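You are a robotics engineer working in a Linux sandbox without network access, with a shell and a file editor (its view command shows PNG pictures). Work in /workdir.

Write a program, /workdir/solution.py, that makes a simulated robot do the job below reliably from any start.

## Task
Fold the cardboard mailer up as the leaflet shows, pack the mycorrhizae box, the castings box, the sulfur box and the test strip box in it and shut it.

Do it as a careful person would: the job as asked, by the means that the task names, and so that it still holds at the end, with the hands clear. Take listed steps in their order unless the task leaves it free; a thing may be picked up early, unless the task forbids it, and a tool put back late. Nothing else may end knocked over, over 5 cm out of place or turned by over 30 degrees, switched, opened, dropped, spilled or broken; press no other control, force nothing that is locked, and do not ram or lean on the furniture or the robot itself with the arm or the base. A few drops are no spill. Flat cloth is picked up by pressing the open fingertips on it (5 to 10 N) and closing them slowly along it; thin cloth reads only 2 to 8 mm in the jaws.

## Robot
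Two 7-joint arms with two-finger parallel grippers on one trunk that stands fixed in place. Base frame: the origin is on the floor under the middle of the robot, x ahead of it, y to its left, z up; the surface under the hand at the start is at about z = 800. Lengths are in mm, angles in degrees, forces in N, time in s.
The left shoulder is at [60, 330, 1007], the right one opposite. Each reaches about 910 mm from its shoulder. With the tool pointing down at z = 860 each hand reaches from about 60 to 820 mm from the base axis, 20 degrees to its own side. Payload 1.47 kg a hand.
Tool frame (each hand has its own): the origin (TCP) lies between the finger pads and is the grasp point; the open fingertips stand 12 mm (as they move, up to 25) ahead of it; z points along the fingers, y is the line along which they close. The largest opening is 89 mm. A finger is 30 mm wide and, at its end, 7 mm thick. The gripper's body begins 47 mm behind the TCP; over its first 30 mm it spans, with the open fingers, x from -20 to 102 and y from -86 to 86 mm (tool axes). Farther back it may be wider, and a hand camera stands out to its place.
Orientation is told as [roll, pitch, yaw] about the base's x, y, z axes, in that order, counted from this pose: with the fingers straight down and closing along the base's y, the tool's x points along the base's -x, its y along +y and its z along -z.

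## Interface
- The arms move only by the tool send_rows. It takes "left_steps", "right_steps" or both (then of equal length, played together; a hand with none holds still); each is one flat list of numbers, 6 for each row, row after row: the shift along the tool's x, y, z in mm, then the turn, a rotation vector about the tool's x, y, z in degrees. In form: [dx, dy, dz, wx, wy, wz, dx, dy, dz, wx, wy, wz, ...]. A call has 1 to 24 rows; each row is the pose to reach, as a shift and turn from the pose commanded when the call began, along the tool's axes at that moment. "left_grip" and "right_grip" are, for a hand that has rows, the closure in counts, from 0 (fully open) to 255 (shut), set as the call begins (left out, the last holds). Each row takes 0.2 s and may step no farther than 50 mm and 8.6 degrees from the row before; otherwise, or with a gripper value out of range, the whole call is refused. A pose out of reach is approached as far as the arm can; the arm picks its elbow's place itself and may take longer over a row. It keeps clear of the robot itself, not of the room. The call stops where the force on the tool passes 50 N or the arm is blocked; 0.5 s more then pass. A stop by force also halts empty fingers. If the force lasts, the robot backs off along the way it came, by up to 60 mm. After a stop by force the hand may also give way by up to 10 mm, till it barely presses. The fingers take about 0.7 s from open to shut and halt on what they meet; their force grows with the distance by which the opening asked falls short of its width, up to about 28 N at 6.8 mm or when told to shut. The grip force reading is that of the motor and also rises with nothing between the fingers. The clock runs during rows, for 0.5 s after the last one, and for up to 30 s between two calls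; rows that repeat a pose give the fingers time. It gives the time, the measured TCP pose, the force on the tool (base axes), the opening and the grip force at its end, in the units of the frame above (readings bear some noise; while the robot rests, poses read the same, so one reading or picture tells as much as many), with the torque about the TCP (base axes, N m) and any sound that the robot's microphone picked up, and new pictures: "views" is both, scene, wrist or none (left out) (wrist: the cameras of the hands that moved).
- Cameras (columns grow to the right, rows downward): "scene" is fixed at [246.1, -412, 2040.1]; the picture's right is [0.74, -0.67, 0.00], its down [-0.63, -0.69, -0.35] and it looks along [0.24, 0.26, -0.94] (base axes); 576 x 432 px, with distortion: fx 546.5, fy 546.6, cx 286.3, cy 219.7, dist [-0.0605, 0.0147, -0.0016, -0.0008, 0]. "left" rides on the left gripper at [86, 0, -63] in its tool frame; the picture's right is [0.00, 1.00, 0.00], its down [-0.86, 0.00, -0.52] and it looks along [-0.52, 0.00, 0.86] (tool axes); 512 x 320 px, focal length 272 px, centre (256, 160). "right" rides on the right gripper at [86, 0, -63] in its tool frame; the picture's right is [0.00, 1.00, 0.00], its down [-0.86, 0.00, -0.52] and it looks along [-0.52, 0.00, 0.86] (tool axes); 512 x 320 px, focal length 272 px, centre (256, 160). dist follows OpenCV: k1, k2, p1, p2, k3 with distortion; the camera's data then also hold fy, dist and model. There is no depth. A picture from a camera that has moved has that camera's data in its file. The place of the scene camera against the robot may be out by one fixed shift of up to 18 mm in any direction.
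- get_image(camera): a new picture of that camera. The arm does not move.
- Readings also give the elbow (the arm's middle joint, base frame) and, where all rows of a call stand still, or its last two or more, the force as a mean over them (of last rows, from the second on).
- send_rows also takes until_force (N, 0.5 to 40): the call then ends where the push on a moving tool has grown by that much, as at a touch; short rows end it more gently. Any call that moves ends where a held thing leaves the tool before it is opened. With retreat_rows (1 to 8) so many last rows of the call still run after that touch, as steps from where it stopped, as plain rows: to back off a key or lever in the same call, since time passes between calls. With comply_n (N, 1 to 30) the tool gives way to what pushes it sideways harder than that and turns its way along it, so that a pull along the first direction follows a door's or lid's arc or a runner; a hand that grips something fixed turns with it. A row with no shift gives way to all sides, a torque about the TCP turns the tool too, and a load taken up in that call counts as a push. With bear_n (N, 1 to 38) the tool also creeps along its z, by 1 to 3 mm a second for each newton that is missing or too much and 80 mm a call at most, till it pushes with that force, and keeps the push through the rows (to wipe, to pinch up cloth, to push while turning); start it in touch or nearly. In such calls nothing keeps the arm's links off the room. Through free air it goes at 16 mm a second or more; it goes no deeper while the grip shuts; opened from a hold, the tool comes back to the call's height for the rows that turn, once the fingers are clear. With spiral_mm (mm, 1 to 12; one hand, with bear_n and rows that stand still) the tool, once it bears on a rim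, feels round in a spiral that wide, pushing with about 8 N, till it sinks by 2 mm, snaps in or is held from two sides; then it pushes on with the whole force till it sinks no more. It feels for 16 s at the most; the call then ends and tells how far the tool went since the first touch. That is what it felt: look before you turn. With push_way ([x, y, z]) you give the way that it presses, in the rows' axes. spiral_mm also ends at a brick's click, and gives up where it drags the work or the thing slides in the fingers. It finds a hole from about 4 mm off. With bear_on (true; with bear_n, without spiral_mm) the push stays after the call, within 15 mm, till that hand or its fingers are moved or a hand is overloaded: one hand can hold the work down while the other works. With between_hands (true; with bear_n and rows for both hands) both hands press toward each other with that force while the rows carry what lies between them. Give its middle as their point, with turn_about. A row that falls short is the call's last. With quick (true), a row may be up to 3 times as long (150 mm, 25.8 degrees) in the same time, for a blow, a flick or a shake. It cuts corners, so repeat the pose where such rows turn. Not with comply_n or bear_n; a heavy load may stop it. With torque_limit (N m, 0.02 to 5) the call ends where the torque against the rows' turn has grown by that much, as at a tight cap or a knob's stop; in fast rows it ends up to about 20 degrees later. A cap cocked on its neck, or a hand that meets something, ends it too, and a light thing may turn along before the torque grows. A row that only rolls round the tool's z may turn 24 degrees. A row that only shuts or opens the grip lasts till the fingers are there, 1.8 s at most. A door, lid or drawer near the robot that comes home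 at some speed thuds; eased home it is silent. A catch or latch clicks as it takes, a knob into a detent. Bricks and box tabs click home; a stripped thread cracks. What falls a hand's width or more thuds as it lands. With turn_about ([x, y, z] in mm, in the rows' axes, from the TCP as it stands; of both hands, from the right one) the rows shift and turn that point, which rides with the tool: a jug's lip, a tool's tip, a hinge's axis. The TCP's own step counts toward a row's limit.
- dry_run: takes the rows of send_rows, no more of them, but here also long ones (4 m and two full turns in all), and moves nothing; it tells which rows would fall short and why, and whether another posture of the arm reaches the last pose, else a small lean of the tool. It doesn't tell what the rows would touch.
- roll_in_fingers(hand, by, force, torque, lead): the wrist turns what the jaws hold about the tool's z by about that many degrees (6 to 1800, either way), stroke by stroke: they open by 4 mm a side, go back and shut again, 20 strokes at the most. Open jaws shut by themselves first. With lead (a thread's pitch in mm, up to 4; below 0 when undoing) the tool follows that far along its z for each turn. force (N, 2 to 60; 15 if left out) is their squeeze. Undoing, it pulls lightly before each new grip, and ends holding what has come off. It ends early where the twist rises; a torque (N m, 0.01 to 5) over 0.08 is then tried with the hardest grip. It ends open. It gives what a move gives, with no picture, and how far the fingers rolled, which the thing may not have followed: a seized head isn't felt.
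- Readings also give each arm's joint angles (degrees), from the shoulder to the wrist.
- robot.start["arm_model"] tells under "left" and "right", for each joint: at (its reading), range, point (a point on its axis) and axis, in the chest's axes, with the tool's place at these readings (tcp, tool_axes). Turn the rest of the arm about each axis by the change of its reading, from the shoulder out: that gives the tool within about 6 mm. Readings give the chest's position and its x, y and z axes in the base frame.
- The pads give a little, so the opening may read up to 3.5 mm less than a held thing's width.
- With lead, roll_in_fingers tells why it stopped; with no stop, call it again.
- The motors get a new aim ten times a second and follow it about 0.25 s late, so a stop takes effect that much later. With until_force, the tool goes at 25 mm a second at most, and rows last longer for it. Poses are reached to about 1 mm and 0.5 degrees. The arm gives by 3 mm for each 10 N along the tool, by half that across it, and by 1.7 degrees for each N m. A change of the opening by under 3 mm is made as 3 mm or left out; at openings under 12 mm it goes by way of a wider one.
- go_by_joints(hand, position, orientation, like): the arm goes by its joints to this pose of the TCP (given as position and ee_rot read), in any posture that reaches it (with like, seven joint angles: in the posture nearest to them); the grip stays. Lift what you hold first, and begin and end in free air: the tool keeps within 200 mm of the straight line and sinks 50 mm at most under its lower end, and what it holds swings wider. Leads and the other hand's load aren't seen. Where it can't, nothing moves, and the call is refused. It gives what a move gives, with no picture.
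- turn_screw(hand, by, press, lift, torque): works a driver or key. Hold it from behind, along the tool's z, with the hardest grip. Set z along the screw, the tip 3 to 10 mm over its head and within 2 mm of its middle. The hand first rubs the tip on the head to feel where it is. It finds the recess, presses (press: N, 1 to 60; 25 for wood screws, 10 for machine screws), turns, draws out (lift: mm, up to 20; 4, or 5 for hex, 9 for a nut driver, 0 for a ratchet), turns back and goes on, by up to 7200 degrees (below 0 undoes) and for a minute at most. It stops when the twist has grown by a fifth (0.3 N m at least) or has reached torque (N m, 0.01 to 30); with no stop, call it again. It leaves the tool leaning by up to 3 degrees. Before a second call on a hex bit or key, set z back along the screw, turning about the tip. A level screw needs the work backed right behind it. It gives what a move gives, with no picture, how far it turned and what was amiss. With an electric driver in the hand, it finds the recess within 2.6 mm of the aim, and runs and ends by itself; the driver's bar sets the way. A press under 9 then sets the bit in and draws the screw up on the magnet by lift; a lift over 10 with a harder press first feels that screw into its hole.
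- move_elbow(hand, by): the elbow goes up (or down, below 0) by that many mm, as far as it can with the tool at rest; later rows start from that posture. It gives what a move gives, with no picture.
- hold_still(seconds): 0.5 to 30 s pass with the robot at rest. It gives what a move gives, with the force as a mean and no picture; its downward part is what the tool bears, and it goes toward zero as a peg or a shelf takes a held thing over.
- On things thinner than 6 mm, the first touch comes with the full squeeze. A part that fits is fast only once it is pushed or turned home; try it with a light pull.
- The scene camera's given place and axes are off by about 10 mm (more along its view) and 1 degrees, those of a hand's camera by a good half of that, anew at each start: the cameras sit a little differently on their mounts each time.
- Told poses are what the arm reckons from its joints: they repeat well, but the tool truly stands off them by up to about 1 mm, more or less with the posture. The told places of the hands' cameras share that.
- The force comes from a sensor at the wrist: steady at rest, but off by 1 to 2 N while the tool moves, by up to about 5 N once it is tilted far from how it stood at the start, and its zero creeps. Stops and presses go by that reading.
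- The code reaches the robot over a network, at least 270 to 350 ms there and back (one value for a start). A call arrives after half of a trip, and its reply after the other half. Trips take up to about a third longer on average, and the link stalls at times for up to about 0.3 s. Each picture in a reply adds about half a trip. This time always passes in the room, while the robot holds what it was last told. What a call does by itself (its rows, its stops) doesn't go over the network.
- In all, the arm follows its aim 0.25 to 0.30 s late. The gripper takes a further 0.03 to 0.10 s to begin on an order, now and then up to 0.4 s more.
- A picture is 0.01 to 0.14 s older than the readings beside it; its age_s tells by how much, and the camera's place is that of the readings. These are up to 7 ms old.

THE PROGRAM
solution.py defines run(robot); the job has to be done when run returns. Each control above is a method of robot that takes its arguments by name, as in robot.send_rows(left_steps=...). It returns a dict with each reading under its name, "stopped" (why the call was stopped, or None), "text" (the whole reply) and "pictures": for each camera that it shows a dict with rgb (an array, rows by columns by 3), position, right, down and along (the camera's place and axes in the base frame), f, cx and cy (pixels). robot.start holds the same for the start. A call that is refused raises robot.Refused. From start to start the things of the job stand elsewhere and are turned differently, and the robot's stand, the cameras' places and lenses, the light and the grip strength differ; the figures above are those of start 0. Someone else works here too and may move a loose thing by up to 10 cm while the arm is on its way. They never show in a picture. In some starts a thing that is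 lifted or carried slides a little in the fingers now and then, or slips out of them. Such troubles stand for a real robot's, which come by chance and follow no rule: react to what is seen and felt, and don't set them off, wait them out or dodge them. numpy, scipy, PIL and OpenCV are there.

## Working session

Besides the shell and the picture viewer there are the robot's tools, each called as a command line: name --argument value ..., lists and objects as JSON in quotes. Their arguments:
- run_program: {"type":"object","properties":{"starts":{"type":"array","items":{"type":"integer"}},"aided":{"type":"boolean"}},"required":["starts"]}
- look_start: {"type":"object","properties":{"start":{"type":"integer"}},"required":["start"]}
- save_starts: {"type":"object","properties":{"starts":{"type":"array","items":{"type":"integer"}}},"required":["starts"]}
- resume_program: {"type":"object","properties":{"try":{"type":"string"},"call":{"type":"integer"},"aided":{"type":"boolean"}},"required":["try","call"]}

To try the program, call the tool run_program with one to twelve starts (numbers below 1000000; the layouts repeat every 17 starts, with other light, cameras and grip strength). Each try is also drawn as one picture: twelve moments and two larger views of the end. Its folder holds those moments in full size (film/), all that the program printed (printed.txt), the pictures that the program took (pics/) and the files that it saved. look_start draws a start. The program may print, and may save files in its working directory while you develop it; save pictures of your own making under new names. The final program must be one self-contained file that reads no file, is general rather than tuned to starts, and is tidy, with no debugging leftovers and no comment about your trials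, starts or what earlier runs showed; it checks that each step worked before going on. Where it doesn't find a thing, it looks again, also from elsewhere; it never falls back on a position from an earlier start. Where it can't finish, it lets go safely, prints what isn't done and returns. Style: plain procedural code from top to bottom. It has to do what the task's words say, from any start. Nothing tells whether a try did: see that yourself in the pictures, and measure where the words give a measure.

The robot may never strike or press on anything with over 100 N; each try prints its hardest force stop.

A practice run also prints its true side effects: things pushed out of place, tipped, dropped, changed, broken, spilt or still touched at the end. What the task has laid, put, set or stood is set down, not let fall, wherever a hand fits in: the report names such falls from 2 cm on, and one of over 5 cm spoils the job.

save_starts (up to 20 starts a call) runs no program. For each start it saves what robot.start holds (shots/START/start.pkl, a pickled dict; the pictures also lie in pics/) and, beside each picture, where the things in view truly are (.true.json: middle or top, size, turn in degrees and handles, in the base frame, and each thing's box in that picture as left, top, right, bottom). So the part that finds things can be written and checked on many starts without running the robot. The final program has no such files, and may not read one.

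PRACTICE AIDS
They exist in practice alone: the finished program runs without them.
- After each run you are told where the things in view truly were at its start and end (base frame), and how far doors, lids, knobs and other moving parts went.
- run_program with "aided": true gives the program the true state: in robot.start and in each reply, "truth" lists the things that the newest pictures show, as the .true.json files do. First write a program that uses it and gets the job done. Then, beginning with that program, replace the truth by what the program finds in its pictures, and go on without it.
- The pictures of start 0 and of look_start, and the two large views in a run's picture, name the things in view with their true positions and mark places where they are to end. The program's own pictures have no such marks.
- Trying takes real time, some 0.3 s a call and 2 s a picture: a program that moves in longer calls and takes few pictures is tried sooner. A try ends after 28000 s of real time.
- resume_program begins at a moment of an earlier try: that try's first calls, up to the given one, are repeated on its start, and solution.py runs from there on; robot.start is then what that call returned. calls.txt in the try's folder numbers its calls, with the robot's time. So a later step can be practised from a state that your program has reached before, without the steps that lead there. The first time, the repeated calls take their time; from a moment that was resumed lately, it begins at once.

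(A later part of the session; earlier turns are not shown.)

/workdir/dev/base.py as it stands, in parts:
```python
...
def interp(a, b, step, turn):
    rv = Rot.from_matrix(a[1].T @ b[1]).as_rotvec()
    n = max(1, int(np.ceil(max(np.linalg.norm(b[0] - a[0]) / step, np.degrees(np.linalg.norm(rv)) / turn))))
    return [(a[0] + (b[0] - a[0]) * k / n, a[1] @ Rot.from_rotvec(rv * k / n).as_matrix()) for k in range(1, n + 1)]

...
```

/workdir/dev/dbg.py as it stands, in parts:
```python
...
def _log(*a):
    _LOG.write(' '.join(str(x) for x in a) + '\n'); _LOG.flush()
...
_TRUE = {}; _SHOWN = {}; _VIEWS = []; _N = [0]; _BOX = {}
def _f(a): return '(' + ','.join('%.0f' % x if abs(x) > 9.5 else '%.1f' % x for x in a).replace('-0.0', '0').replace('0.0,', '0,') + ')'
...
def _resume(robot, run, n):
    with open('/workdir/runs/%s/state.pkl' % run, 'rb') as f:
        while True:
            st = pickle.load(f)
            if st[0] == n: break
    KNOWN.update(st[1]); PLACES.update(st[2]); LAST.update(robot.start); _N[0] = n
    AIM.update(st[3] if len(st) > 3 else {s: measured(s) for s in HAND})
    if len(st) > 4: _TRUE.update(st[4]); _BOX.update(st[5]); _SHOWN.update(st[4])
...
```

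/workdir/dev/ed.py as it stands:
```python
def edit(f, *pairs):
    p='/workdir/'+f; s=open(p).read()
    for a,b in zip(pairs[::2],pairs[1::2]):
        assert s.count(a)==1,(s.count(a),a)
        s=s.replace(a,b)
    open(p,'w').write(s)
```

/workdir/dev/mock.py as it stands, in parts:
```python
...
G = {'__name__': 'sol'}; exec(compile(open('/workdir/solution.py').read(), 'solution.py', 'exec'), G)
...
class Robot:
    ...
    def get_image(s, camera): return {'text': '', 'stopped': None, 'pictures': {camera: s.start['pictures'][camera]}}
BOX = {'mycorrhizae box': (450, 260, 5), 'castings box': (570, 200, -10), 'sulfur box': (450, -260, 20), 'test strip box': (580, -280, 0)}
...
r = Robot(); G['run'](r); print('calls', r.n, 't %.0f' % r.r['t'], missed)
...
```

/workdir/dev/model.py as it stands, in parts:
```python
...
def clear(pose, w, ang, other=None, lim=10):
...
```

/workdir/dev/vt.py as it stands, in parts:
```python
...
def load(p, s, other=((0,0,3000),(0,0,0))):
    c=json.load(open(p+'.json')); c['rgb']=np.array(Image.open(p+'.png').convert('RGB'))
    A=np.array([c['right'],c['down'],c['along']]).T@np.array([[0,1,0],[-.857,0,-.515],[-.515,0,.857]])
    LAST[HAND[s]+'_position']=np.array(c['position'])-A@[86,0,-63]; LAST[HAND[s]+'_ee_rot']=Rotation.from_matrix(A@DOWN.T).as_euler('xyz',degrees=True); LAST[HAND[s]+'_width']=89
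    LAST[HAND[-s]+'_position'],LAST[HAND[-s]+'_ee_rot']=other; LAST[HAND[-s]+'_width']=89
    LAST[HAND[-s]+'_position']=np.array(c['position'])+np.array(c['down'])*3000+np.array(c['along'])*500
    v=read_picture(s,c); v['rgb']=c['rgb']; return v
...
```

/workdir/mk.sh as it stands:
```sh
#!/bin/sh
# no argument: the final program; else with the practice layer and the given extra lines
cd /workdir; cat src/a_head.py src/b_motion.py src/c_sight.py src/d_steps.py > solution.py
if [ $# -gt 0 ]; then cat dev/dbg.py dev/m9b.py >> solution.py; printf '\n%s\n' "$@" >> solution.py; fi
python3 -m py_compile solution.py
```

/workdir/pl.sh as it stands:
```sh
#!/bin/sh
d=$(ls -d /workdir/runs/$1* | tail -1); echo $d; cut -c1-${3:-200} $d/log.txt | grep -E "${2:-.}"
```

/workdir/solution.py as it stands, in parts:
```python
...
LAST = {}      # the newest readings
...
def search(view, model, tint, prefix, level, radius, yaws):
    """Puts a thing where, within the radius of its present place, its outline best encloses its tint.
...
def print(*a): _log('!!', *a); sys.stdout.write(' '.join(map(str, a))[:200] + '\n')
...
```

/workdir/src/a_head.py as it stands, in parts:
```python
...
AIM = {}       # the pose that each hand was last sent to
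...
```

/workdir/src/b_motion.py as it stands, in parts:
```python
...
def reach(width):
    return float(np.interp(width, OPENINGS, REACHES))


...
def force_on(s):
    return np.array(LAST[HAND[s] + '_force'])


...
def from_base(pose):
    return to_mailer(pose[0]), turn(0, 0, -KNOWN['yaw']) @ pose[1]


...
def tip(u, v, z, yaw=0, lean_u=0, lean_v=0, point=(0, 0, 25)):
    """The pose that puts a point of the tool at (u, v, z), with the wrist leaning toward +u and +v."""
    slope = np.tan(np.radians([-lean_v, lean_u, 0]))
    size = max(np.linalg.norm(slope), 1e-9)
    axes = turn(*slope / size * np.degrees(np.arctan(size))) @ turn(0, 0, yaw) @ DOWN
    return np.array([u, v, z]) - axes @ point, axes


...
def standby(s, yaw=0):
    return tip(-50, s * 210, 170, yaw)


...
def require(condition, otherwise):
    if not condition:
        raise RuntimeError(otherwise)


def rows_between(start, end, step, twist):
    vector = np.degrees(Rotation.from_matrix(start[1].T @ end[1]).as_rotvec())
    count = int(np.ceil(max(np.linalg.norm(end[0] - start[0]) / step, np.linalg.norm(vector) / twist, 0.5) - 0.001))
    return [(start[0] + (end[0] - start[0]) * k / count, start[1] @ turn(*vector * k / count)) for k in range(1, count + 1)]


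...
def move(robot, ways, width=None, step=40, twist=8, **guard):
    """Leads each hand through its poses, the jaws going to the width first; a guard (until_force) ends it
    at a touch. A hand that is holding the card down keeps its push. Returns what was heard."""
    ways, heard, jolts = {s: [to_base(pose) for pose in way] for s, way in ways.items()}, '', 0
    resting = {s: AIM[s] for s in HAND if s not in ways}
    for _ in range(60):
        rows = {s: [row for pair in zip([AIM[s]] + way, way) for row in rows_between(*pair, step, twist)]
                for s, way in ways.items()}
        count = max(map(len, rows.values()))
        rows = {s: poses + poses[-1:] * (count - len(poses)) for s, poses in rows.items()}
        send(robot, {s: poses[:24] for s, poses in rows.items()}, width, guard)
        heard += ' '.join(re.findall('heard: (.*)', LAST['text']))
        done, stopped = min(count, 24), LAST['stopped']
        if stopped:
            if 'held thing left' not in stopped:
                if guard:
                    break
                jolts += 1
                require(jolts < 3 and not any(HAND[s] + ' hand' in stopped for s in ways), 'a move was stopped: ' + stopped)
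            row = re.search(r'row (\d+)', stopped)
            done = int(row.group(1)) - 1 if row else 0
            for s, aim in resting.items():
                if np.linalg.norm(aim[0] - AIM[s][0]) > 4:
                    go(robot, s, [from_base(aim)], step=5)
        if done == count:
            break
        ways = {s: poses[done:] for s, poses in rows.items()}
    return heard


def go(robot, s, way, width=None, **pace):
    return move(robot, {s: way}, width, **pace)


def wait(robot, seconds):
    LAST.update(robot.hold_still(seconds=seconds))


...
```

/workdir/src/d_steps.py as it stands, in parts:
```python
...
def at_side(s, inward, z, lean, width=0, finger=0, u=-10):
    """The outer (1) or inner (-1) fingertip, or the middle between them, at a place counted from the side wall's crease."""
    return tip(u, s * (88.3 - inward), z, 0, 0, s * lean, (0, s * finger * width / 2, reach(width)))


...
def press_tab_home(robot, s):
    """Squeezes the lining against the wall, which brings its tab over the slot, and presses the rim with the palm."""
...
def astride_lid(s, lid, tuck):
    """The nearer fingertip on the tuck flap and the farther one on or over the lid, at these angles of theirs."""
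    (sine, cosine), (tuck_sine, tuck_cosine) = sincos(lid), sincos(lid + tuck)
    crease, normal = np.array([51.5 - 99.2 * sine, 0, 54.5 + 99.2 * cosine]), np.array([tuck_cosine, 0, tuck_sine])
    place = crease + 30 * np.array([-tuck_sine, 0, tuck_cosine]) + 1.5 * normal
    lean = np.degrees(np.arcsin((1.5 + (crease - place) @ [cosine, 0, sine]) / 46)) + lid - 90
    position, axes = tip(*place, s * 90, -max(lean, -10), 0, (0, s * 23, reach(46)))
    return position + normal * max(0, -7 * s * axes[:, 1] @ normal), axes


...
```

```bash
cd /workdir && awk '/== lock the left wall/{p=1} /== pack the myco/{p=0} p' runs/069_start12/log.txt | cut -c1-250 | head -100; for r in 3 5 16; do echo "### $r"; grep roll_lining runs/069_start$r/log.txt | cut -c1-200; done
```

```text
== lock the left wall t=527
208 clamp_wall:776 R(-11,-85,63) w28
209 clamp_wall:777 R(-4.8,-85,24) w28
210 clamp_wall:778 R(-5.3,-85,25) w10 @[478, 36, 6, 0]
211 bear_down:261 R(-4.3,-85,25) F(-0.7,-0.7,24) w10
212 bear_down:266 R(-4.2,-85,25) F(0.3,0.2,18) w10
213 roll_lining:791 L(-10,94,59) F(0.7,0.5,0.9) w0 [r (1.3,0.8,15)] lfe=89 lbe=89 lw=87
214 roll_lining:792 L(-7.8,81,58) F(-1.8,2.7,5.6) w0 lfe=100 lbe=100 lw=91 lrim=46 @[481, 33, 5, 0] NOTE stopped in row 12 (left hand): the force on the tool passed its limit at 50 N (the readings are from after the stop); the commanded pose is now t
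!! Could not lock the left wall: a move was stopped: stopped in row 12 (left hand): the force on the tool passed its limit at 50 N (the readings are from after the stop); the commanded pose is now the measured one
215 ease_off:769 L(-7.0,81,58) F(-0.6,3.2,4.9) w0 [r (-1.1,-3.0,3.2)] lfe=95 lbe=94
216 ease_off:770 L(-7.0,81,59) F(0.3,0,2.9) w14 lfe=90 lbe=90 lrim=40 llin=32
217 lift:255 L(-8.2,133,152) F(0.8,-0.6,1.3) w14 lrim=29 llin=28
218 withdraw:1041 L(-79,248,172) F(1.0,-0.2,0.4) w14 lfe=87 lbe=86
219 swing:244 L(-50,210,170) w14 J[61, -30, -39, 134, -19, 72, -142]
220 ease_off:769 R(-3.7,-88,24) w10
221 ease_off:770 R(-3.7,-88,23) w24
222 lift:255 R(-21,-89,132) w24
223 withdraw:1041 R(-76,-260,170) w24 lw=51
224 swing:244 R(-50,-210,169) w24 J[90, -24, -60, 123, -21, 71, -147]
225 swing:244 L(-50,210,170) w14 J[61, -30, -39, 134, -19, 72, -142]
226 look:509 L(-50,165,183) w89
227 look:510
   SEEN True 0.96 err (1.0,-1.6,0.4) lw=53/51 lrim=0/29 llin=58/28
228 look:511 L(-50,210,183) w89
229 clamp_wall:776 R(-12,-84,63) w28
230 clamp_wall:777 R(-3.8,-87,24) w28
231 clamp_wall:778 R(-4.8,-84,25) w10
232 bear_down:261 R(-4.8,-85,25) F(0.1,2.3,21) w10
233 roll_lining:791 L(-11,95,59) F(1.2,1.0,1.0) w0 [r (-1.0,1.2,22)] lfe=89 lbe=89 lw=84
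234 roll_lining:792 L(-7.9,83,58) F(-1.4,1.7,5.0) w0 lfe=97 lbe=97 lw=91 lrim=45 @[482, 29, 5, 0] NOTE stopped in row 12 (left hand): the force on the tool passed its limit at 50 N (the readings are from after the stop); the commanded pose is now the
!! Could not lock the left wall: a move was stopped: stopped in row 12 (left hand): the force on the tool passed its limit at 50 N (the readings are from after the stop); the commanded pose is now the measured one
235 ease_off:769 L(-7.8,83,58) F(-2.2,2.8,6.3) w0 lfe=94 lbe=93
236 ease_off:770 L(-7.8,84,59) F(0.2,1.9,2.1) w14 lfe=90 lbe=90 lrim=38
237 lift:255 L(-8.5,137,151) F(0,0,1.2) w14 lrim=30
238 withdraw:1041 L(-80,248,172) F(0.6,-0.2,1.1) w14 lfe=87 lbe=86
239 swing:244 L(-50,210,169) w14 J[63, -29, -40, 133, -20, 71, -142]
240 ease_off:769 R(-4.1,-86,24) w10
241 ease_off:770 R(-4.1,-86,23) w24
242 lift:255 R(-21,-87,132) w24
243 withdraw:1041 R(-76,-260,169) w24 lw=52
244 swing:244 R(-50,-210,170) w24 J[88, -24, -59, 123, -22, 71, -147]
245 swing:244 L(-50,210,169) w14 J[63, -29, -40, 133, -20, 71, -142]
246 look:509 L(-50,165,183) w89
247 look:510
   SEEN True 0.97 err (0.8,-1.3,0.2) lw=53/52 lrim=0/30 llin=62/28
248 look:511 L(-50,210,184) w89
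249 clamp_wall:776 R(-10,-84,63) w28
250 clamp_wall:777 R(-5.1,-85,24) w28
251 clamp_wall:778 R(-5.1,-85,24) w10
252 bear_down:261 R(-3.9,-86,24) F(2.2,0.1,21) w10
253 roll_lining:791 L(-10,94,60) F(-0.1,0.3,2.5) w0 [r (1.2,0.4,19)] lfe=89 lbe=89 lw=81
254 roll_lining:792 L(-8.8,83,55) F(-6.5,5.0,26) w0 [r (1.3,-0.3,19)] lfe=110 lbe=112 lw=91 lrim=89 llin=19
255 roll_lining:793 [l (-5.8,4.4,25)] [r (1.5,-0.7,20)] lfe=107 lbe=108 lrim=91
256 roll_lining:794 L(-10,128,110) w0 [r (0.7,-1.1,21)] lw=52 lrim=52 llin=23
257 roll_lining:795 L(-49,209,170) w0 [r (0.5,-0.9,19)] lfe=87
258 swing:244 L(0.2,145,163) F(1.1,-0.2,-0.1) w0 J[62, -38, -36, 156, -82, 34, 96] [r (-1.0,-1.3,20)]
259 press_tab_home:812 L(26,132,52) F(0.4,1.2,2.7) w30 [r (0.4,-0.8,20)] lbe=86 lw=50 lrim=72 llin=31
260 press_tab_home:813 L(27,83,64) F(1.2,1.2,0.9) w30 [r (-0.4,-1.1,19)] lfe=89 lbe=89 lw=86 lrim=56 llin=29
261 press_tab_home:815 L(26,74,29) F(1.4,-0.3,1.2) w30 [r (0.4,-0.6,18)] lw=89 lrim=98 llin=52
262 press_tab_home:816 L(27,80,28) F(-0.5,-2.8,14) w17 [r (1.5,0,17)] lrim=78 llin=90
263 press_tab_home:818 L(27,83,28) F(-2.1,1.0,14) w10 [r (0.7,-0.5,17)] lrim=75 llin=105
264 press_tab_home:819 L(28,83,27) F(1.2,0.1,-0.2) w16 [r (-0.4,-0.6,17)] lrim=78 llin=102
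265 press_tab_home:822 L(27,83,16) F(1.2,0.8,3.3) w16 lw=90 lrim=94 llin=85 @[483, 27, 5, 0] NOTE heard: click stopped in row 13 (left hand): the force on the tool changed by as much as was asked; the commanded pose now lies on the row's line, as far
266 press_tab_home:823 L(27,86,21) F(1.4,-0.2,-0.8) w16
267 press_tab_home:818 L(26,85,23) F(0.5,-2.5,-0.6) w10 llin=87 @[483, 29, 5, 1]
268 press_tab_home:819 L(27,85,22) w15 lrim=92
269 press_tab_home:824 L(27,85,23) w23
270 press_tab_home:825 L(0.7,145,163) F(1.2,0.2,-0.1) w23
271 swing:244 L(-50,210,170) w23 J[64, -29, -41, 132, -19, 72, -142]
272 ease_off:769 R(-3.5,-86,22) w10
273 ease_off:770 R(-2.3,-85,21) w24
274 let_go:785 R(-51,-211,170) w24
275 swing:244 L(-50,210,170) w23 J[64, -29, -41, 132, -19, 72, -142]
276 look:509 L(-50,164,182) w88
277 look:510
   SEEN True 0.99 err (-0.1,-1.3,0.2) lw=91/90
278 look:511 L(-50,210,183) w88
### 3
157 roll_lining:791 [l (2.2,-1.8,12)] R(-11,-95,59) F(1.0,-0.2,0.0) w0 rbe=89 rw=85
158 roll_lining:792 [l (1.3,0.4,11)] R(-8.1,-82,55) F(-2.3,-1.0,19) w0 rfe=92 lbe=90 rbe=92 rw=90 rrim=88 @[509, -97, 6, 0]
159 roll_lining:793 [l (1.1,0.7,11)] [r (-2.3,-0.3,19)] rfe=90 rbe=90 rrim=92
160 roll_lining:794 [l (0.8,0.9,11)] R(-10,-129,110) w0 B=88 rrim=52
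161 roll_lining:795 [l (1.0,0.8,10)] R(-51,-210,169) w0 F=90
210 roll_lining:791 L(-10,95,60) w0 [r (-0.8,-0.4,20)] lfe=89 lbe=89 lw=85
211 roll_lining:792 L(-8.3,80,56) F(0.1,0,16) w0 [r (1.6,-3.6,13)] lw=88 lrim=93 @[510, -100, 4, 0]
212 roll_lining:793 [l (-0.3,-1.0,16)] [r (3.2,-2.6,12)] lw=86 llin=24
213 roll_lining:794 L(-10,128,110) w0 [r (2.5,-3.5,12)] lrim=52 llin=28
214 roll_lining:795 L(-50,209,170) F(0.1,-0.9,0.5) w0 [r (3.5,-2.9,10)] lfe=87
### 5
158 roll_lining:791 [l (1.4,-0.5,16)] R(-10,-95,59) F(0.9,-1.0,1.7) w0 rbe=89 rw=86
159 roll_lining:792 [l (0.6,1.0,16)] R(-7.6,-82,55) F(0.9,-2.6,15) w0 rfe=91 rw=90 rrim=86 @[513, 44, 6, 0]
160 roll_lining:793 [l (1.2,1.0,15)] [r (0.7,-2.1,15)] rrim=88
161 roll_lining:794 [l (0.8,1.1,15)] R(-10,-128,111) F(0.2,-0.6,0.8) w0 F=87 rrim=50
162 roll_lining:795 [l (1.6,0.5,13)] R(-50,-211,169) F(0,-1.1,0.4) w0 B=89
216 roll_lining:791 L(-10,94,60) F(0.6,-0.4,2.3) w0 [r (0.1,-2.4,21)] lfe=89 lw=86
217 roll_lining:792 L(-8.1,82,54) F(-3.7,3.3,20) w0 [r (0.6,-2.4,20)] lfe=99 lbe=99 lw=91 lrim=93 llin=23
218 roll_lining:793 [l (-3.1,3.3,19)] [r (2.0,-1.6,19)] lfe=94 lbe=94 lrim=94 rrim=94
219 roll_lining:794 L(-10,128,110) F(1.2,0,1.2) w0 [r (1.8,-2.0,18)] lrim=54 rlin=86
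220 roll_lining:795 L(-50,209,170) w0 [r (1.3,-1.3,16)]
### 16
156 roll_lining:791 [l (2.3,-0.2,16)] R(-10,-94,59) F(0.4,-1.1,0.9) w0 rfe=89 rbe=89 rw=88
157 roll_lining:792 [l (1.4,2.8,16)] R(-7.4,-83,55) F(0.6,-1.8,15) w0 lfe=91 rfe=90 lbe=91 rw=90 rrim=80 @[516, 99, 4, 0]
158 roll_lining:793 [l (1.4,3.0,15)] [r (1.3,-1.2,15)] rrim=83
159 roll_lining:794 [l (2.1,2.8,13)] R(-10,-129,110) w0 F=89 rrim=47
160 roll_lining:795 [l (2.8,3.0,12)] R(-50,-209,170) w0 B=90
210 roll_lining:791 L(-11,94,60) F(0.1,1.2,-0.1) w0 [r (-0.2,-0.9,18)] lfe=89 lw=87
211 roll_lining:792 L(-8.1,83,54) F(-6.3,3.8,21) w0 [r (0.5,-0.6,18)] lfe=100 lbe=100 lw=91 lrim=94 llin=26
212 roll_lining:793 [l (-4.2,3.4,20)] [r (0.6,-0.2,16)] lfe=95 lbe=95 lrim=96
213 roll_lining:794 L(-10,128,110) w0 [r (-0.9,-1.7,17)] lrim=55
214 roll_lining:795 L(-49,210,170) w0 [r (0.1,-2.3,18)] rrim=95
```

```bash
cd /workdir && python3 - <<'E'
import sys; sys.path.insert(0,'dev')
from ed import edit
edit('src/d_steps.py', "    position, axes = tip(*place, s * 90, -max(lean, -10), 0, (0, s * 23, reach(46)))",
 "    position, axes = tip(*place, s * 90, -max(lean, np.interp(lid, [0, 45], [12, -10])), 0, (0, s * 23, reach(46)))")
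edit('src/b_motion.py', """        if done == count:
            break
""", """        elif short := re.search(r'out of reach.*?row (\\d+).*?short by ([\\d.]+)', LAST['text']):
            done = int(short.group(1))
            require(done < count or float(short.group(2)) < 15, 'a place is out of reach')
        if done == count:
            break
""")
E
cat > dev/reach.py <<'E'
"""Reach margins of every row, for several mailer places."""
import pickle, sys, os, numpy as np, inspect
from scipy.spatial.transform import Rotation as Rot
src = open('/workdir/dev/mock.py').read().split("r = Robot()")[0]
exec(src)
worst = {}
def margin(h, p, R):
    S = np.array([60, 330 if h == 'left' else -330, 1007.]); c = p - 247 * R[:, 2]; d = S - c
    a = d @ R[:, 2]; r = np.linalg.norm(d - a * R[:, 2])
    return 648.7 - np.hypot(a, r - 76)
def who():
    names = [f.function + ':%d' % f.lineno for f in inspect.stack(0)[2:] if f.filename == 'solution.py' and f.function not in ('move', 'send', 'go', 'call', 'swing', 'carry_out', 'run', 'main') and not f.function.startswith(('_', '<'))]
    return names[0] + '<' + names[-1].split(':')[0]
def note(h, p, R):
    m = margin(h, p, R)
    if m < 25:
        k = who(); worst[k] = min(worst.get(k, (99,)), (round(m), h, place))
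class R2(Robot):
    def send_rows(s, **kw):
        for h in ('left', 'right'):
            if h + '_steps' in kw:
                R = Rot.from_euler('xyz', s.r[h + '_ee_rot'], degrees=True).as_matrix() @ D
                rows = np.array(kw[h + '_steps']).reshape(-1, 6)
                poses = [(np.array(s.r[h + '_position']) + R @ r[:3], R @ Rot.from_rotvec(r[3:], degrees=True).as_matrix()) for r in rows]
                note(h, *min(poses, key=lambda q: margin(h, *q)))
        return Robot.send_rows(s, **kw)
    def go_by_joints(s, hand, position, orientation, like):
        note(hand, np.array(position), Rot.from_euler('xyz', orientation, degrees=True).as_matrix() @ D)
        return Robot.go_by_joints(s, hand, position, orientation, like)
for place in eval(sys.argv[1]):
    x0, y0, y1, yaw = place
    def survey(robot):
        G['KNOWN'].update(dict.fromkeys(G['PANELS'], 0.0)); G['KNOWN'].update(x=x0, y=y0, yaw=0); G['PLACES'].clear()
        BOX.update({'mycorrhizae box': (450, y1 + 260, 5), 'castings box': (600, y1 + 280, -10), 'sulfur box': (450, y1 - 260, 20), 'test strip box': (600, y1 - 280, 0)})
        G['PLACES'].update({k: np.array(v, float) for k, v in BOX.items()})
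    def locate(*a):
        G['KNOWN']['yaw'] = yaw; return True
    G['survey'] = survey; G[pre + 'locate'] = locate
    G['posture'] = lambda *a: [0] * 7
    G['run'](R2())
for k, v in sorted(worst.items(), key=lambda e: e[1]): print(k, v)
E
./mk.sh && python3 dev/reach.py "[(599,92,120,3),(599,-82,-120,-3),(599,92,120,-6),(599,-82,-120,6),(483,0,0,0)]" | grep -v "folded, packed"
```

```text
fold_back:648<fold_back (4, 'left', (599, 92, 120, -6))
fold_back:649<fold_back (4, 'left', (599, 92, 120, -6))
fold_back:655<fold_back (4, 'left', (599, 92, 120, -6))
fold_back:657<fold_back (4, 'left', (599, 92, 120, -6))
shut_lid:1012<shut_lid (22, 'left', (599, 92, 120, -6))
square_up:568<square_up (22, 'right', (599, 92, 120, -6))
```

```bash
cd /workdir && python3 - <<'E'
import json,glob,numpy as np
for n in range(17):
    f=sorted(glob.glob(f'shots/{n}/pics/*scene*.true.json'))
    if not f: print(n,'none'); continue
    t=json.load(open(f[0])); t=t if isinstance(t,list) else t.get('things',t)
    d={x['name']:x for x in t}
    m=d['cardboard mailer']; c=m.get('centre') or m.get('middle')
    bs=[(np.round(d[k].get('centre')[:2]).astype(int).tolist()) for k in ('mycorrhizae box','castings box','sulfur box','test strip box') if k in d]
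    L=[b[1] for b in bs if b[1]>c[1]]; R=[b[1] for b in bs if b[1]<c[1]]
    print(n,np.round(c[:2]).astype(int).tolist(),round((m['yaw']+270)%360-180),bs,'mid',(min(L)+max(R))/2, 'gap',min(L)-max(R))
E
```

```text
0 [520, 11] -19 [[391, 261], [515, 240], [397, -297], [527, -312]] mid -28.5 gap 537
1 [483, 23] -2 [[392, 236], [505, 274], [423, -293], [541, -293]] mid -28.5 gap 529
2 [546, 9] 11 [[476, 249], [573, 253], [465, -295], [589, -315]] mid -23.0 gap 544
3 [533, -82] -1 [[451, 168], [590, 168], [453, -384], [584, -386]] mid -108.0 gap 552
4 [573, 0] 4 [[504, 249], [620, 269], [505, -300], [611, -307]] mid -25.5 gap 549
5 [585, 53] 2 [[493, 274], [615, 317], [520, -252], [649, -208]] mid 33.0 gap 482
6 [554, -1] 20 [[477, 265], [561, 260], [444, -290], [598, -288]] mid -14.0 gap 548
7 [553, -55] 22 [[443, 189], [597, 222], [443, -320], [586, -352]] mid -65.5 gap 509
8 [564, 33] 28 [[482, 273], [587, 264], [445, -261], [565, -295]] mid 1.5 gap 525
9 [599, 67] -10 [[522, 305], [617, 309], [499, -262], [615, -255]] mid 25.0 gap 560
10 [566, 11] 5 [[512, 250], [606, 257], [499, -272], [628, -279]] mid -11.0 gap 522
11 [587, -41] -8 [[503, 198], [605, 214], [516, -356], [616, -354]] mid -78.0 gap 552
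12 [499, 39] 12 [[406, 310], [521, 305], [433, -244], [544, -259]] mid 30.5 gap 549
13 [532, -6] 0 [[448, 248], [564, 258], [454, -289], [548, -291]] mid -20.5 gap 537
14 [571, 24] 6 [[454, 237], [577, 261], [447, -285], [576, -311]] mid -24.0 gap 522
15 [561, 49] -1 [[441, 304], [570, 320], [450, -217], [567, -246]] mid 43.5 gap 521
16 [599, 92] -8 [[499, 375], [602, 370], [502, -175], [611, -209]] mid 97.5 gap 545
```

```bash
cd /workdir && sed -n '210,215p' runs/069_start12/calls.txt | cut -c1-160; cat > /tmp/x1.py <<'E'
def _exp(robot):
    _resume(robot, '069_start12', 213); s = 1
    way = [at_side(s, *place) for place in ((8, 55, 40), (13, 51, 40), (9, 48, 20), (4, 45, 0))]
    rows = [row for pair in zip([from_base(AIM[s])] + way, way) for row in rows_between(*pair, 3, 5)]
    for k, row in enumerate(rows):
        go(robot, s, [row], until_force=35)
        _log('     aim', _f(row[0] + row[1][:, 2] * 25), {n: round(_TRUE[n], 1) for n in ('left wall', 'left rim', 'left lining', 'left front ear', 'front', 'back')})
        if k in (5, 9): LAST.update(robot.get_image(camera='left'))
        if LAST['stopped'] or force_on(s)[2] > 40: break
_main = _exp
E
./mk.sh "$(cat /tmp/x1.py)"
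```

```text
210 532.3 s send_rows
211 534.0 s send_rows
212 535.0 s send_rows
213 540.3 s send_rows
214 543.5 s send_rows
215 544.8 s send_rows
```

resume_program --try "069_start12" --call 213 --aided true

```text
start 12: the program ran to its end; ended at 550 s after 9 calls; force stops 1, the hardest at 50 N; side effects: kit box right side is still touched; kit box right inner is still touched; kit box left roll is still touched; kit box left inner is still touched; picture: runs/070_start12/film.png
truly, at the start (base frame, mm): cardboard mailer middle [499.0, 39.0, 801.0], turned -78.0 degrees; mycorrhizae box middle [406.0, 310.0, 810.0], turned 11.0 degrees; cardboard mailer inside top [503.0, 40.0, 803.0], turned -78.0 degrees; castings box middle [521.0, 305.0, 810.0], turned -31.0 degrees; sulfur box middle [433.0, -244.0, 810.0], turned -3.0 degrees; test strip box middle [544.0, -259.0, 810.0], turned 0.0 degrees; cardboard mailer right front ear middle [446.0, -82.0, 801.0], turned to -0.0 degrees (shut 90.0, open 0.0); cardboard mailer front wall middle [423.0, 23.0, 801.0], turned to 0.0 degrees (shut 90.0, open 0.0); cardboard mailer right outer wall middle [522.0, -74.0, 801.0], turned to -0.0 degrees (shut 90.0, open 0.0); cardboard mailer right wall top middle [528.0, -103.0, 801.0], turned to -0.0 degrees (shut 90.0, open 0.0); cardboard mailer left front ear middle [403.0, 128.0, 801.0], turned to -0.0 degrees (shut 90.0, open 0.0); cardboard mailer right inner wall middle [534.0, -132.0, 801.0], turned to -0.0 degrees (shut 90.0, open 0.0); cardboard mailer left wall top middle [470.0, 181.0, 801.0], turned to -0.0 degrees (shut 90.0, open 0.0); cardboard mailer left outer wall middle [476.0, 151.0, 801.0], turned to -0.0 degrees (shut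 90.0, open 0.0); cardboard mailer left inner wall middle [464.0, 209.0, 801.0], turned to -0.0 degrees (shut 90.0, open 0.0); cardboard mailer right back ear middle [596.0, -51.0, 801.0], turned to 0.0 degrees (shut 90.0, open 0.0)
truly, at the end (base frame, mm): cardboard mailer middle [481.0, 33.0, 801.0], turned -85.0 degrees; mycorrhizae box middle [406.0, 310.0, 810.0], turned 11.0 degrees; cardboard mailer inside top [485.0, 33.0, 803.0], turned -85.0 degrees; castings box middle [521.0, 305.0, 810.0], turned -31.0 degrees; sulfur box middle [433.0, -244.0, 810.0], turned -3.0 degrees; test strip box middle [544.0, -259.0, 810.0], turned 0.0 degrees; cardboard mailer right wall top middle [488.0, -52.0, 854.0], turned to 94.8 degrees (shut 90.0, open 0.0); cardboard mailer right outer wall middle [489.0, -55.0, 828.0], turned to 89.7 degrees (shut 90.0, open 0.0); cardboard mailer right inner wall middle [488.0, -49.0, 828.0], turned to 85.7 degrees (shut 90.0, open 0.0); cardboard mailer left wall top middle [473.0, 118.0, 857.0], turned to 30.8 degrees (shut 90.0, open 0.0); cardboard mailer right front ear middle [459.0, -55.0, 827.0], turned to 89.5 degrees (shut 90.0, open 0.0); cardboard mailer left inner wall middle [476.0, 94.0, 873.0], turned to 28.2 degrees (shut 90.0, open 0.0); cardboard mailer left outer wall middle [473.0, 120.0, 828.0], turned to 90.7 degrees (shut 90.0, open 0.0); cardboard mailer left front ear middle [445.0, 112.0, 826.0], turned to 98.1 degrees (shut 90.0, open 0.0); cardboard mailer left lid wing middle [523.0, 133.0, 905.0], turned to 1.4 degrees (shut 90.0, open 0.0); cardboard mailer right lid wing middle [540.0, -59.0, 905.0], turned to 0.1 degrees (shut 90.0, open 0.0)
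truly, parts that move: cardboard mailer right front ear turns from 90 (shut) to 0 (open) degrees: -0 at the start, -2.3 to 150.9 on the way, 89.5 at the end; cardboard mailer front wall turns from 90 (shut) to 0 (open) degrees: 0 at the start, 0 to 135.6 on the way, 90.3 at the end; cardboard mailer right outer wall turns from 90 (shut) to 0 (open) degrees: -0 at the start, -0 to 90.5 on the way, 89.7 at the end; cardboard mailer right wall top turns from 90 (shut) to 0 (open) degrees: -0 at the start, -0.2 to 98 on the way, 94.8 at the end; cardboard mailer left front ear turns from 90 (shut) to 0 (open) degrees: -0 at the start, -2.3 to 149.9 on the way, 98.1 at the end; cardboard mailer right inner wall turns from 90 (shut) to 0 (open) degrees: -0 at the start, -0 to 109 on the way, 85.7 at the end; cardboard mailer left wall top turns from 90 (shut) to 0 (open) degrees: -0 at the start, -0 to 42.2 on the way, 30.8 at the end; cardboard mailer left outer wall turns from 90 (shut) to 0 (open) degrees: -0 at the start, -0 to 91.3 on the way, 90.7 at the end
```

```bash
cd /workdir && cut -c1-220 runs/070_start12/log.txt; ls runs/070_start12/pics runs/070_start12/film
```

```text
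214 run:1182 L(-10,91,59) F(0,0.4,1.1) w0 [r (1.5,0.7,15)] lw=90 @[479, 36, 6, 0]
     aim (-10,92,59) {'left wall': 90.2, 'left rim': 1.4, 'left lining': 28.2, 'left front ear': 89.7, 'front': 90.3, 'back': 90.1}
215 run:1182 L(-10,90,58) F(-1.2,3.6,2.6) w0 [r (1.5,0.7,15)] lrim=3
     aim (-10,89,58) {'left wall': 90.5, 'left rim': 3.1, 'left lining': 28.2, 'left front ear': 90.1, 'front': 90.3, 'back': 90.1}
216 run:1182 L(-8.9,89,57) F(-2.1,7.1,3.8) w0 [r (0.4,-0.1,15)] lrim=8
     aim (-10,86,57) {'left wall': 90.6, 'left rim': 8.4, 'left lining': 28.2, 'left front ear': 90.2, 'front': 90.3, 'back': 90.1}
217 run:1182 L(-8.5,88,57) F(-3.1,10,6.7) w0 [r (0.6,-0.4,15)] lfe=95 lbe=95 lrim=13
     aim (-10,83,56) {'left wall': 90.7, 'left rim': 12.9, 'left lining': 28.2, 'left front ear': 94.9, 'front': 90.3, 'back': 90.1}
218 run:1182 L(-7.9,87,57) F(-4.3,13,9.1) w0 [r (0.8,-1.0,16)] lfe=107 lrim=17
     aim (-10,80,55) {'left wall': 91.2, 'left rim': 17.4, 'left lining': 28.2, 'left front ear': 107.4, 'front': 90.3, 'back': 90.1}
219 run:1182 L(-8.0,85,57) F(-3.7,14,10) w0 [r (1.0,-0.9,16)] lfe=109 lrim=35
     aim (-10,79,54) {'left wall': 91.2, 'left rim': 34.7, 'left lining': 28.2, 'left front ear': 108.8, 'front': 90.3, 'back': 90.1}
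220 run:1182
221 run:1182 L(-7.6,84,56) F(-5.5,16,14) w0 [r (1.1,-1.1,16)] lfe=111 lrim=42
     aim (-10,77,52) {'left wall': 91.3, 'left rim': 42.2, 'left lining': 28.2, 'left front ear': 111.0, 'front': 90.3, 'back': 90.1}
222 run:1182 L(-6.7,84,58) F(-0.9,2.8,4.5) w0 lfe=100 lrim=31 @[481, 33, 5, 0] NOTE stopped in row 1 (left hand): the force on the tool passed its limit at 50 N (the readings are from after the stop); the commanded pose 
     aim (-10,75,51) {'left wall': 90.8, 'left rim': 30.8, 'left lining': 28.2, 'left front ear': 99.8, 'front': 90.3, 'back': 90.1}
END F=90 B=90 LID=1 TUCK=-0 lfe=100 rfe=90 lbe=95 rbe=90 lwg=1 rwg=0 lw=91 rw=90 lrim=31 rrim=95 llin=28 rlin=86 {'myco': '(-45,280,10,0.0)', 'cast': '(69,263,10,0.0)', 'sulf': '(-74,-274,10,0.0)', 'test': '(35,-300,10,0
runs/070_start12/film:
00_0s.png
01_29s.png
02_55s.png
03_79s.png
04_105s.png
05_136s.png
06_188s.png
07_237s.png
08_299s.png
09_377s.png
10_469s.png
11_550s.png

runs/070_start12/pics:
264_left.json
264_left.png
```

```bash
cd /workdir && cat > /tmp/x1.py <<'E'
def _exp(robot):
    _resume(robot, '069_start12', 213); s = 1
    way = [at_side(s, *place) for place in ((-3, 64, 20), (2, 70, 5), (6, 68, 0), (9, 60, 0), (11, 54, 0), (10, 45, 0))]
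    rows = [row for pair in zip([from_base(AIM[s])] + way, way) for row in rows_between(*pair, 3, 8)]
    for k, row in enumerate(rows):
        go(robot, s, [row], until_force=35)
        _log('     aim', _f(row[0] + row[1][:, 2] * 25), {n: round(_TRUE[n], 1) for n in ('left wall', 'left rim', 'left lining', 'left front ear')})
        if LAST['stopped'] or force_on(s)[2] > 40: return
    wait(robot, 4)
    go(robot, s, [at_side(s, 2, 58, 0), at_side(s, -20, 75, 10), at_side(s, -40, 110, 20)], step=10)
    go(robot, s, [standby(s)])
    press_tab_home(robot, s)
_main = _exp
E
./mk.sh "$(cat /tmp/x1.py)"
```

```text
(no output)
```

resume_program --try "069_start12" --call 213 --aided true

```text
start 12: the program ran to its end; ended at 614 s after 40 calls; force stops 0; side effects: kit box right side is still touched; kit box right inner is still touched; picture: runs/071_start12/film.png
truly, at the start (base frame, mm): cardboard mailer middle [499.0, 39.0, 801.0], turned -78.0 degrees; mycorrhizae box middle [406.0, 310.0, 810.0], turned 11.0 degrees; cardboard mailer inside top [503.0, 40.0, 803.0], turned -78.0 degrees; castings box middle [521.0, 305.0, 810.0], turned -31.0 degrees; sulfur box middle [433.0, -244.0, 810.0], turned -3.0 degrees; test strip box middle [544.0, -259.0, 810.0], turned 0.0 degrees; cardboard mailer right front ear middle [446.0, -82.0, 801.0], turned to -0.0 degrees (shut 90.0, open 0.0); cardboard mailer front wall middle [423.0, 23.0, 801.0], turned to 0.0 degrees (shut 90.0, open 0.0); cardboard mailer right outer wall middle [522.0, -74.0, 801.0], turned to -0.0 degrees (shut 90.0, open 0.0); cardboard mailer right wall top middle [528.0, -103.0, 801.0], turned to -0.0 degrees (shut 90.0, open 0.0); cardboard mailer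 left front ear middle [403.0, 128.0, 801.0], turned to -0.0 degrees (shut 90.0, open 0.0); cardboard mailer right inner wall middle [534.0, -132.0, 801.0], turned to -0.0 degrees (shut 90.0, open 0.0); cardboard mailer left wall top middle [470.0, 181.0, 801.0], turned to -0.0 degrees (shut 90.0, open 0.0); cardboard mailer left outer wall middle [476.0, 151.0, 801.0], turned to -0.0 degrees (shut 90.0, open 0.0); cardboard mailer left inner wall middle [464.0, 209.0, 801.0], turned to -0.0 degrees (shut 90.0, open 0.0); cardboard mailer right back ear middle [596.0, -51.0, 801.0], turned to 0.0 degrees (shut 90.0, open 0.0)
truly, at the end (base frame, mm): cardboard mailer middle [478.0, 35.0, 801.0], turned -84.0 degrees; mycorrhizae box middle [406.0, 310.0, 810.0], turned 11.0 degrees; cardboard mailer inside top [482.0, 36.0, 803.0], turned -84.0 degrees; castings box middle [521.0, 305.0, 810.0], turned -31.0 degrees; sulfur box middle [433.0, -244.0, 810.0], turned -3.0 degrees; test strip box middle [544.0, -259.0, 810.0], turned 0.0 degrees; cardboard mailer right wall top middle [486.0, -50.0, 854.0], turned to 94.9 degrees (shut 90.0, open 0.0); cardboard mailer right outer wall middle [486.0, -53.0, 828.0], turned to 89.6 degrees (shut 90.0, open 0.0); cardboard mailer right inner wall middle [486.0, -46.0, 828.0], turned to 85.6 degrees (shut 90.0, open 0.0); cardboard mailer right front ear middle [457.0, -52.0, 827.0], turned to 89.4 degrees (shut 90.0, open 0.0); cardboard mailer right lid wing middle [538.0, -55.0, 905.0], turned to 0.1 degrees (shut 90.0, open 0.0); cardboard mailer front wall middle [426.0, 30.0, 828.0], turned to 90.2 degrees (shut 90.0, open 0.0); cardboard mailer back wall middle [529.0, 40.0, 828.0], turned to 90.1 degrees (shut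 90.0, open 0.0); cardboard mailer lid middle [528.0, 40.0, 904.0], turned to 0.9 degrees (shut 90.0, open 0.0); cardboard mailer tuck flap middle [527.0, 40.0, 977.0], turned to -0.0 degrees (shut 90.0, open 0.0); cardboard mailer left inner wall middle [469.0, 116.0, 829.0], turned to 87.6 degrees (shut 90.0, open 0.0)
truly, parts that move: cardboard mailer right front ear turns from 90 (shut) to 0 (open) degrees: -0 at the start, -0 to 89.5 on the way, 89.4 at the end; cardboard mailer front wall turns from 90 (shut) to 0 (open) degrees: 0 at the start, 0 to 90.3 on the way, 90.2 at the end; cardboard mailer right outer wall turns from 90 (shut) to 0 (open) degrees: -0 at the start, -0 to 89.7 on the way, 89.6 at the end; cardboard mailer right wall top turns from 90 (shut) to 0 (open) degrees: -0 at the start, -0 to 95 on the way, 94.9 at the end; cardboard mailer left front ear turns from 90 (shut) to 0 (open) degrees: -0 at the start, -0 to 90.1 on the way, 89.4 at the end; cardboard mailer right inner wall turns from 90 (shut) to 0 (open) degrees: -0 at the start, -0 to 86.1 on the way, 85.6 at the end; cardboard mailer left wall top turns from 90 (shut) to 0 (open) degrees: -0 at the start, -0 to 96.9 on the way, 91.6 at the end; cardboard mailer left outer wall turns from 90 (shut) to 0 (open) degrees: -0 at the start, -0 to 90.5 on the way, 89.5 at the end
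```

```bash
cd /workdir && ./pl.sh 071 . 220
```

```text
/workdir/runs/071_start12
214 run:1182 L(-10,94,60) w0 [r (1.4,0.4,17)] @[479, 36, 6, 0]
     aim (-10,94,60) {'left wall': 87.8, 'left rim': 1.4, 'left lining': 28.2, 'left front ear': 89.3}
215 run:1182 L(-10,92,61) w0 [r (1.5,0.8,15)] lw=88
     aim (-10,93,61) {'left wall': 88.3, 'left rim': 1.4, 'left lining': 28.2, 'left front ear': 89.3}
216 run:1182 L(-10,93,62) F(-0.2,0.2,1.1) w0 [r (0.4,0.4,15)]
     aim (-10,92,62) {'left wall': 88.5, 'left rim': 1.4, 'left lining': 28.2, 'left front ear': 89.4}
217 run:1182 L(-10,92,63) F(0.6,1.0,0.8) w0 [r (0,0,15)]
     aim (-10,92,63) {'left wall': 88.3, 'left rim': 1.4, 'left lining': 28.2, 'left front ear': 89.3}
218 run:1182 L(-10,91,64) F(0.5,0,0.9) w0 [r (-0.2,0.3,16)]
     aim (-10,91,64) {'left wall': 89.1, 'left rim': 1.4, 'left lining': 28.2, 'left front ear': 89.4}
219 run:1182 L(-10,90,66) F(0.6,0.6,0.7) w0 [r (-0.4,-0.4,16)] lw=90
     aim (-10,90,65) {'left wall': 89.6, 'left rim': 2.4, 'left lining': 28.2, 'left front ear': 89.5}
220 run:1182 L(-10,89,65) F(0.4,0.7,0.9) w0 [r (-0.2,0.3,16)] lrim=3
     aim (-10,89,66) {'left wall': 90.3, 'left rim': 3.4, 'left lining': 28.5, 'left front ear': 89.7}
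221 run:1182 L(-10,88,68) F(-0.1,0.7,1.0) w0 [r (0.3,0.1,16)] llin=30
     aim (-10,88,67) {'left wall': 90.2, 'left rim': 3.3, 'left lining': 30.3, 'left front ear': 89.7}
222 run:1182 L(-10,87,69) w0 [r (0,0.1,16)] llin=32
     aim (-10,87,69) {'left wall': 90.2, 'left rim': 3.7, 'left lining': 32.3, 'left front ear': 89.6}
223 run:1182 L(-10,86,70) w0 [r (-0.1,0.2,16)] llin=34
     aim (-10,86,70) {'left wall': 90.3, 'left rim': 4.1, 'left lining': 33.7, 'left front ear': 89.8}
224 run:1182 L(-10,86,69) w0 [r (-0.3,-0.6,16)] lrim=5 llin=36
     aim (-10,85,69) {'left wall': 90.1, 'left rim': 5.0, 'left lining': 36.3, 'left front ear': 89.6}
225 run:1182 L(-10,84,68) F(-0.1,2.9,0.9) w0 [r (-0.2,-0.3,16)] lrim=8 llin=39
     aim (-10,84,69) {'left wall': 90.5, 'left rim': 7.9, 'left lining': 39.0, 'left front ear': 90.0}
226 run:1182 L(-10,83,68) F(-0.5,2.3,1.0) w0 [r (0.3,0.3,15)] lrim=9 llin=42
     aim (-10,82,68) {'left wall': 90.5, 'left rim': 9.2, 'left lining': 42.4, 'left front ear': 90.1}
227 run:1182 L(-10,80,66) F(-0.4,4.1,3.3) w0 [r (0.1,-0.1,16)] lrim=13 llin=50
     aim (-10,81,65) {'left wall': 90.5, 'left rim': 12.9, 'left lining': 50.0, 'left front ear': 90.1}
228 run:1182 L(-10,79,65) F(-1.1,2.2,5.0) w0 [r (0.8,0.3,15)] lrim=16 llin=57
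     aim (-10,80,63) {'left wall': 90.5, 'left rim': 15.5, 'left lining': 57.3, 'left front ear': 90.1}
229 run:1182 L(-10,77,62) F(-0.4,2.4,5.2) w0 [r (-2.7,-0.7,18)] lrim=26 llin=59
     aim (-10,79,60) {'left wall': 90.5, 'left rim': 25.8, 'left lining': 59.2, 'left front ear': 90.1}
230 run:1182 L(-10,76,61) F(-1.0,1.5,6.8) w0 [r (1.7,1.2,14)] lrim=30
     aim (-10,79,58) {'left wall': 90.5, 'left rim': 29.8, 'left lining': 59.1, 'left front ear': 90.1}
231 run:1182 L(-9.4,75,60) F(-1.9,0.7,8.9) w0 [r (-0.7,-0.4,17)] lrim=39 llin=54
     aim (-10,78,56) {'left wall': 90.5, 'left rim': 39.1, 'left lining': 54.2, 'left front ear': 90.1}
232 run:1182 L(-10,73,58) F(-0.6,-0.2,8.6) w0 [r (-0.1,1.0,14)] lrim=52 llin=49
     aim (-10,77,54) {'left wall': 90.5, 'left rim': 51.9, 'left lining': 48.9, 'left front ear': 90.0}
233 run:1182 L(-10,73,56) F(0,-0.8,8.4) w0 [r (4.0,2.3,12)] lrim=67 llin=46
     aim (-10,78,52) {'left wall': 89.5, 'left rim': 66.6, 'left lining': 46.1, 'left front ear': 89.4}
234 run:1182 L(-9.2,74,53) F(-4.1,1.1,16) w0 [r (-0.7,1.3,15)] lw=82 lrim=78 llin=44
     aim (-10,78,50) {'left wall': 82.4, 'left rim': 77.6, 'left lining': 44.3, 'left front ear': 88.9}
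235 run:1182 L(-9.2,74,52) F(-0.7,-0.2,8.4) w0 [r (0.4,1.2,13)] lrim=75 llin=47
     aim (-10,78,47) {'left wall': 82.1, 'left rim': 75.3, 'left lining': 47.4, 'left front ear': 88.9}
236 run:1182 L(-8.9,73,51) F(-1.0,-0.5,12) w0 [r (6.0,3.2,10)] lrim=73 llin=52
     aim (-10,78,45) {'left wall': 82.1, 'left rim': 72.7, 'left lining': 51.7, 'left front ear': 88.9}
237 run:1182 [l (-0.1,-1.5,12)] [r (1.4,1.4,14)] lw=81 lrim=67 llin=57
238 run:1182 L(-11,127,110) w0 [r (1.3,1.4,12)] lrim=40 llin=30
239 run:1182 L(-49,210,171) w0 [r (1.8,1.6,12)]
240 swing:247 L(0.1,146,163) w0 J[59, -40, -36, 158, -81, 34, 95] [r (1.4,1.3,12)]
241 press_tab_home:815 L(27,133,52) F(0.1,1.6,3.4) w30 [r (1.7,1.3,12)] lfe=87 lbe=86 lw=49 lrim=68 llin=39
242 press_tab_home:816 L(27,82,64) F(0.5,0.8,0.9) w30 [r (0.9,0.8,12)] lfe=89 lbe=89 lw=87 lrim=52 llin=34
243 press_tab_home:818 L(26,74,29) F(1.3,-0.4,0.9) w30 [r (0.3,0.8,13)] lw=89 lrim=97 llin=53
244 press_tab_home:819 L(27,80,29) F(-2.0,-2.2,17) w17 [r (2.3,1.3,12)] lrim=78 llin=90
245 press_tab_home:821 L(27,83,28) F(-1.0,1.6,12) w10 [r (-3.1,-0.6,14)] lw=90 lrim=73 llin=107
246 press_tab_home:822 L(28,84,28) F(1.0,0.2,-0.1) w15 [r (1.4,1.0,10)] lrim=75 llin=104 @[477, 35, 6, 0]
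247 press_tab_home:825 L(27,83,15) F(-0.5,1.0,4.3) w15 lrim=93 llin=86 NOTE heard: click stopped in row 13 (left hand): the force on the tool changed by as much as was asked; the commanded pose now lies on the row's line
248 press_tab_home:826 L(27,84,21) F(1.1,0.1,-0.3) w15
249 press_tab_home:821 L(26,84,23) F(0.8,-1.9,-0.4) w10 llin=88
250 press_tab_home:822 L(27,85,23) F(1.0,0.4,-0.1) w15 lrim=92
251 press_tab_home:827 L(26,85,22) w23
252 press_tab_home:828 L(1.0,146,163) F(1.3,0.3,-0.3) w23
253 swing:247 L(-50,210,169) w23 J[60, -30, -39, 134, -20, 72, -142]
END F=90 B=90 LID=1 TUCK=-0 lfe=89 rfe=89 lbe=89 rbe=89 lwg=1 rwg=0 lw=90 rw=90 lrim=92 rrim=95 llin=88 rlin=86 {'myco': '(-45,280,10,0.0)', 'cast': '(69,263,10,0.0)', 'sulf': '(-74,-274,10,0.0)', 'test': '(35,-300,10,0.
```

```bash
cd /workdir && cat > /tmp/x1.py <<'E'
def _exp(robot):
    _resume(robot, '069_start12', 213); s = 1
    way = [at_side(s, *place) for place in ((-2, 66, 15), (5, 68, 0), (8, 60, 0), (7, 54, 0), (3, 45, 0))]
    rows = [row for pair in zip([from_base(AIM[s])] + way, way) for row in rows_between(*pair, 3, 8)]
    go(robot, s, rows[:-6], step=3.1)
    for k, row in enumerate(rows[-6:]):
        go(robot, s, [row], until_force=35)
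        _log('     aim', _f(row[0] + row[1][:, 2] * 25), {n: round(_TRUE[n], 1) for n in ('left wall', 'left rim', 'left lining', 'left front ear')})
        if LAST['stopped'] or force_on(s)[2] > 40: return
    wait(robot, 4)
    go(robot, s, [at_side(s, 2, 58, 0), at_side(s, -20, 75, 10), at_side(s, -40, 110, 20)], step=10)
_main = _exp
E
./mk.sh "$(cat /tmp/x1.py)"
```

```text
(no output)
```

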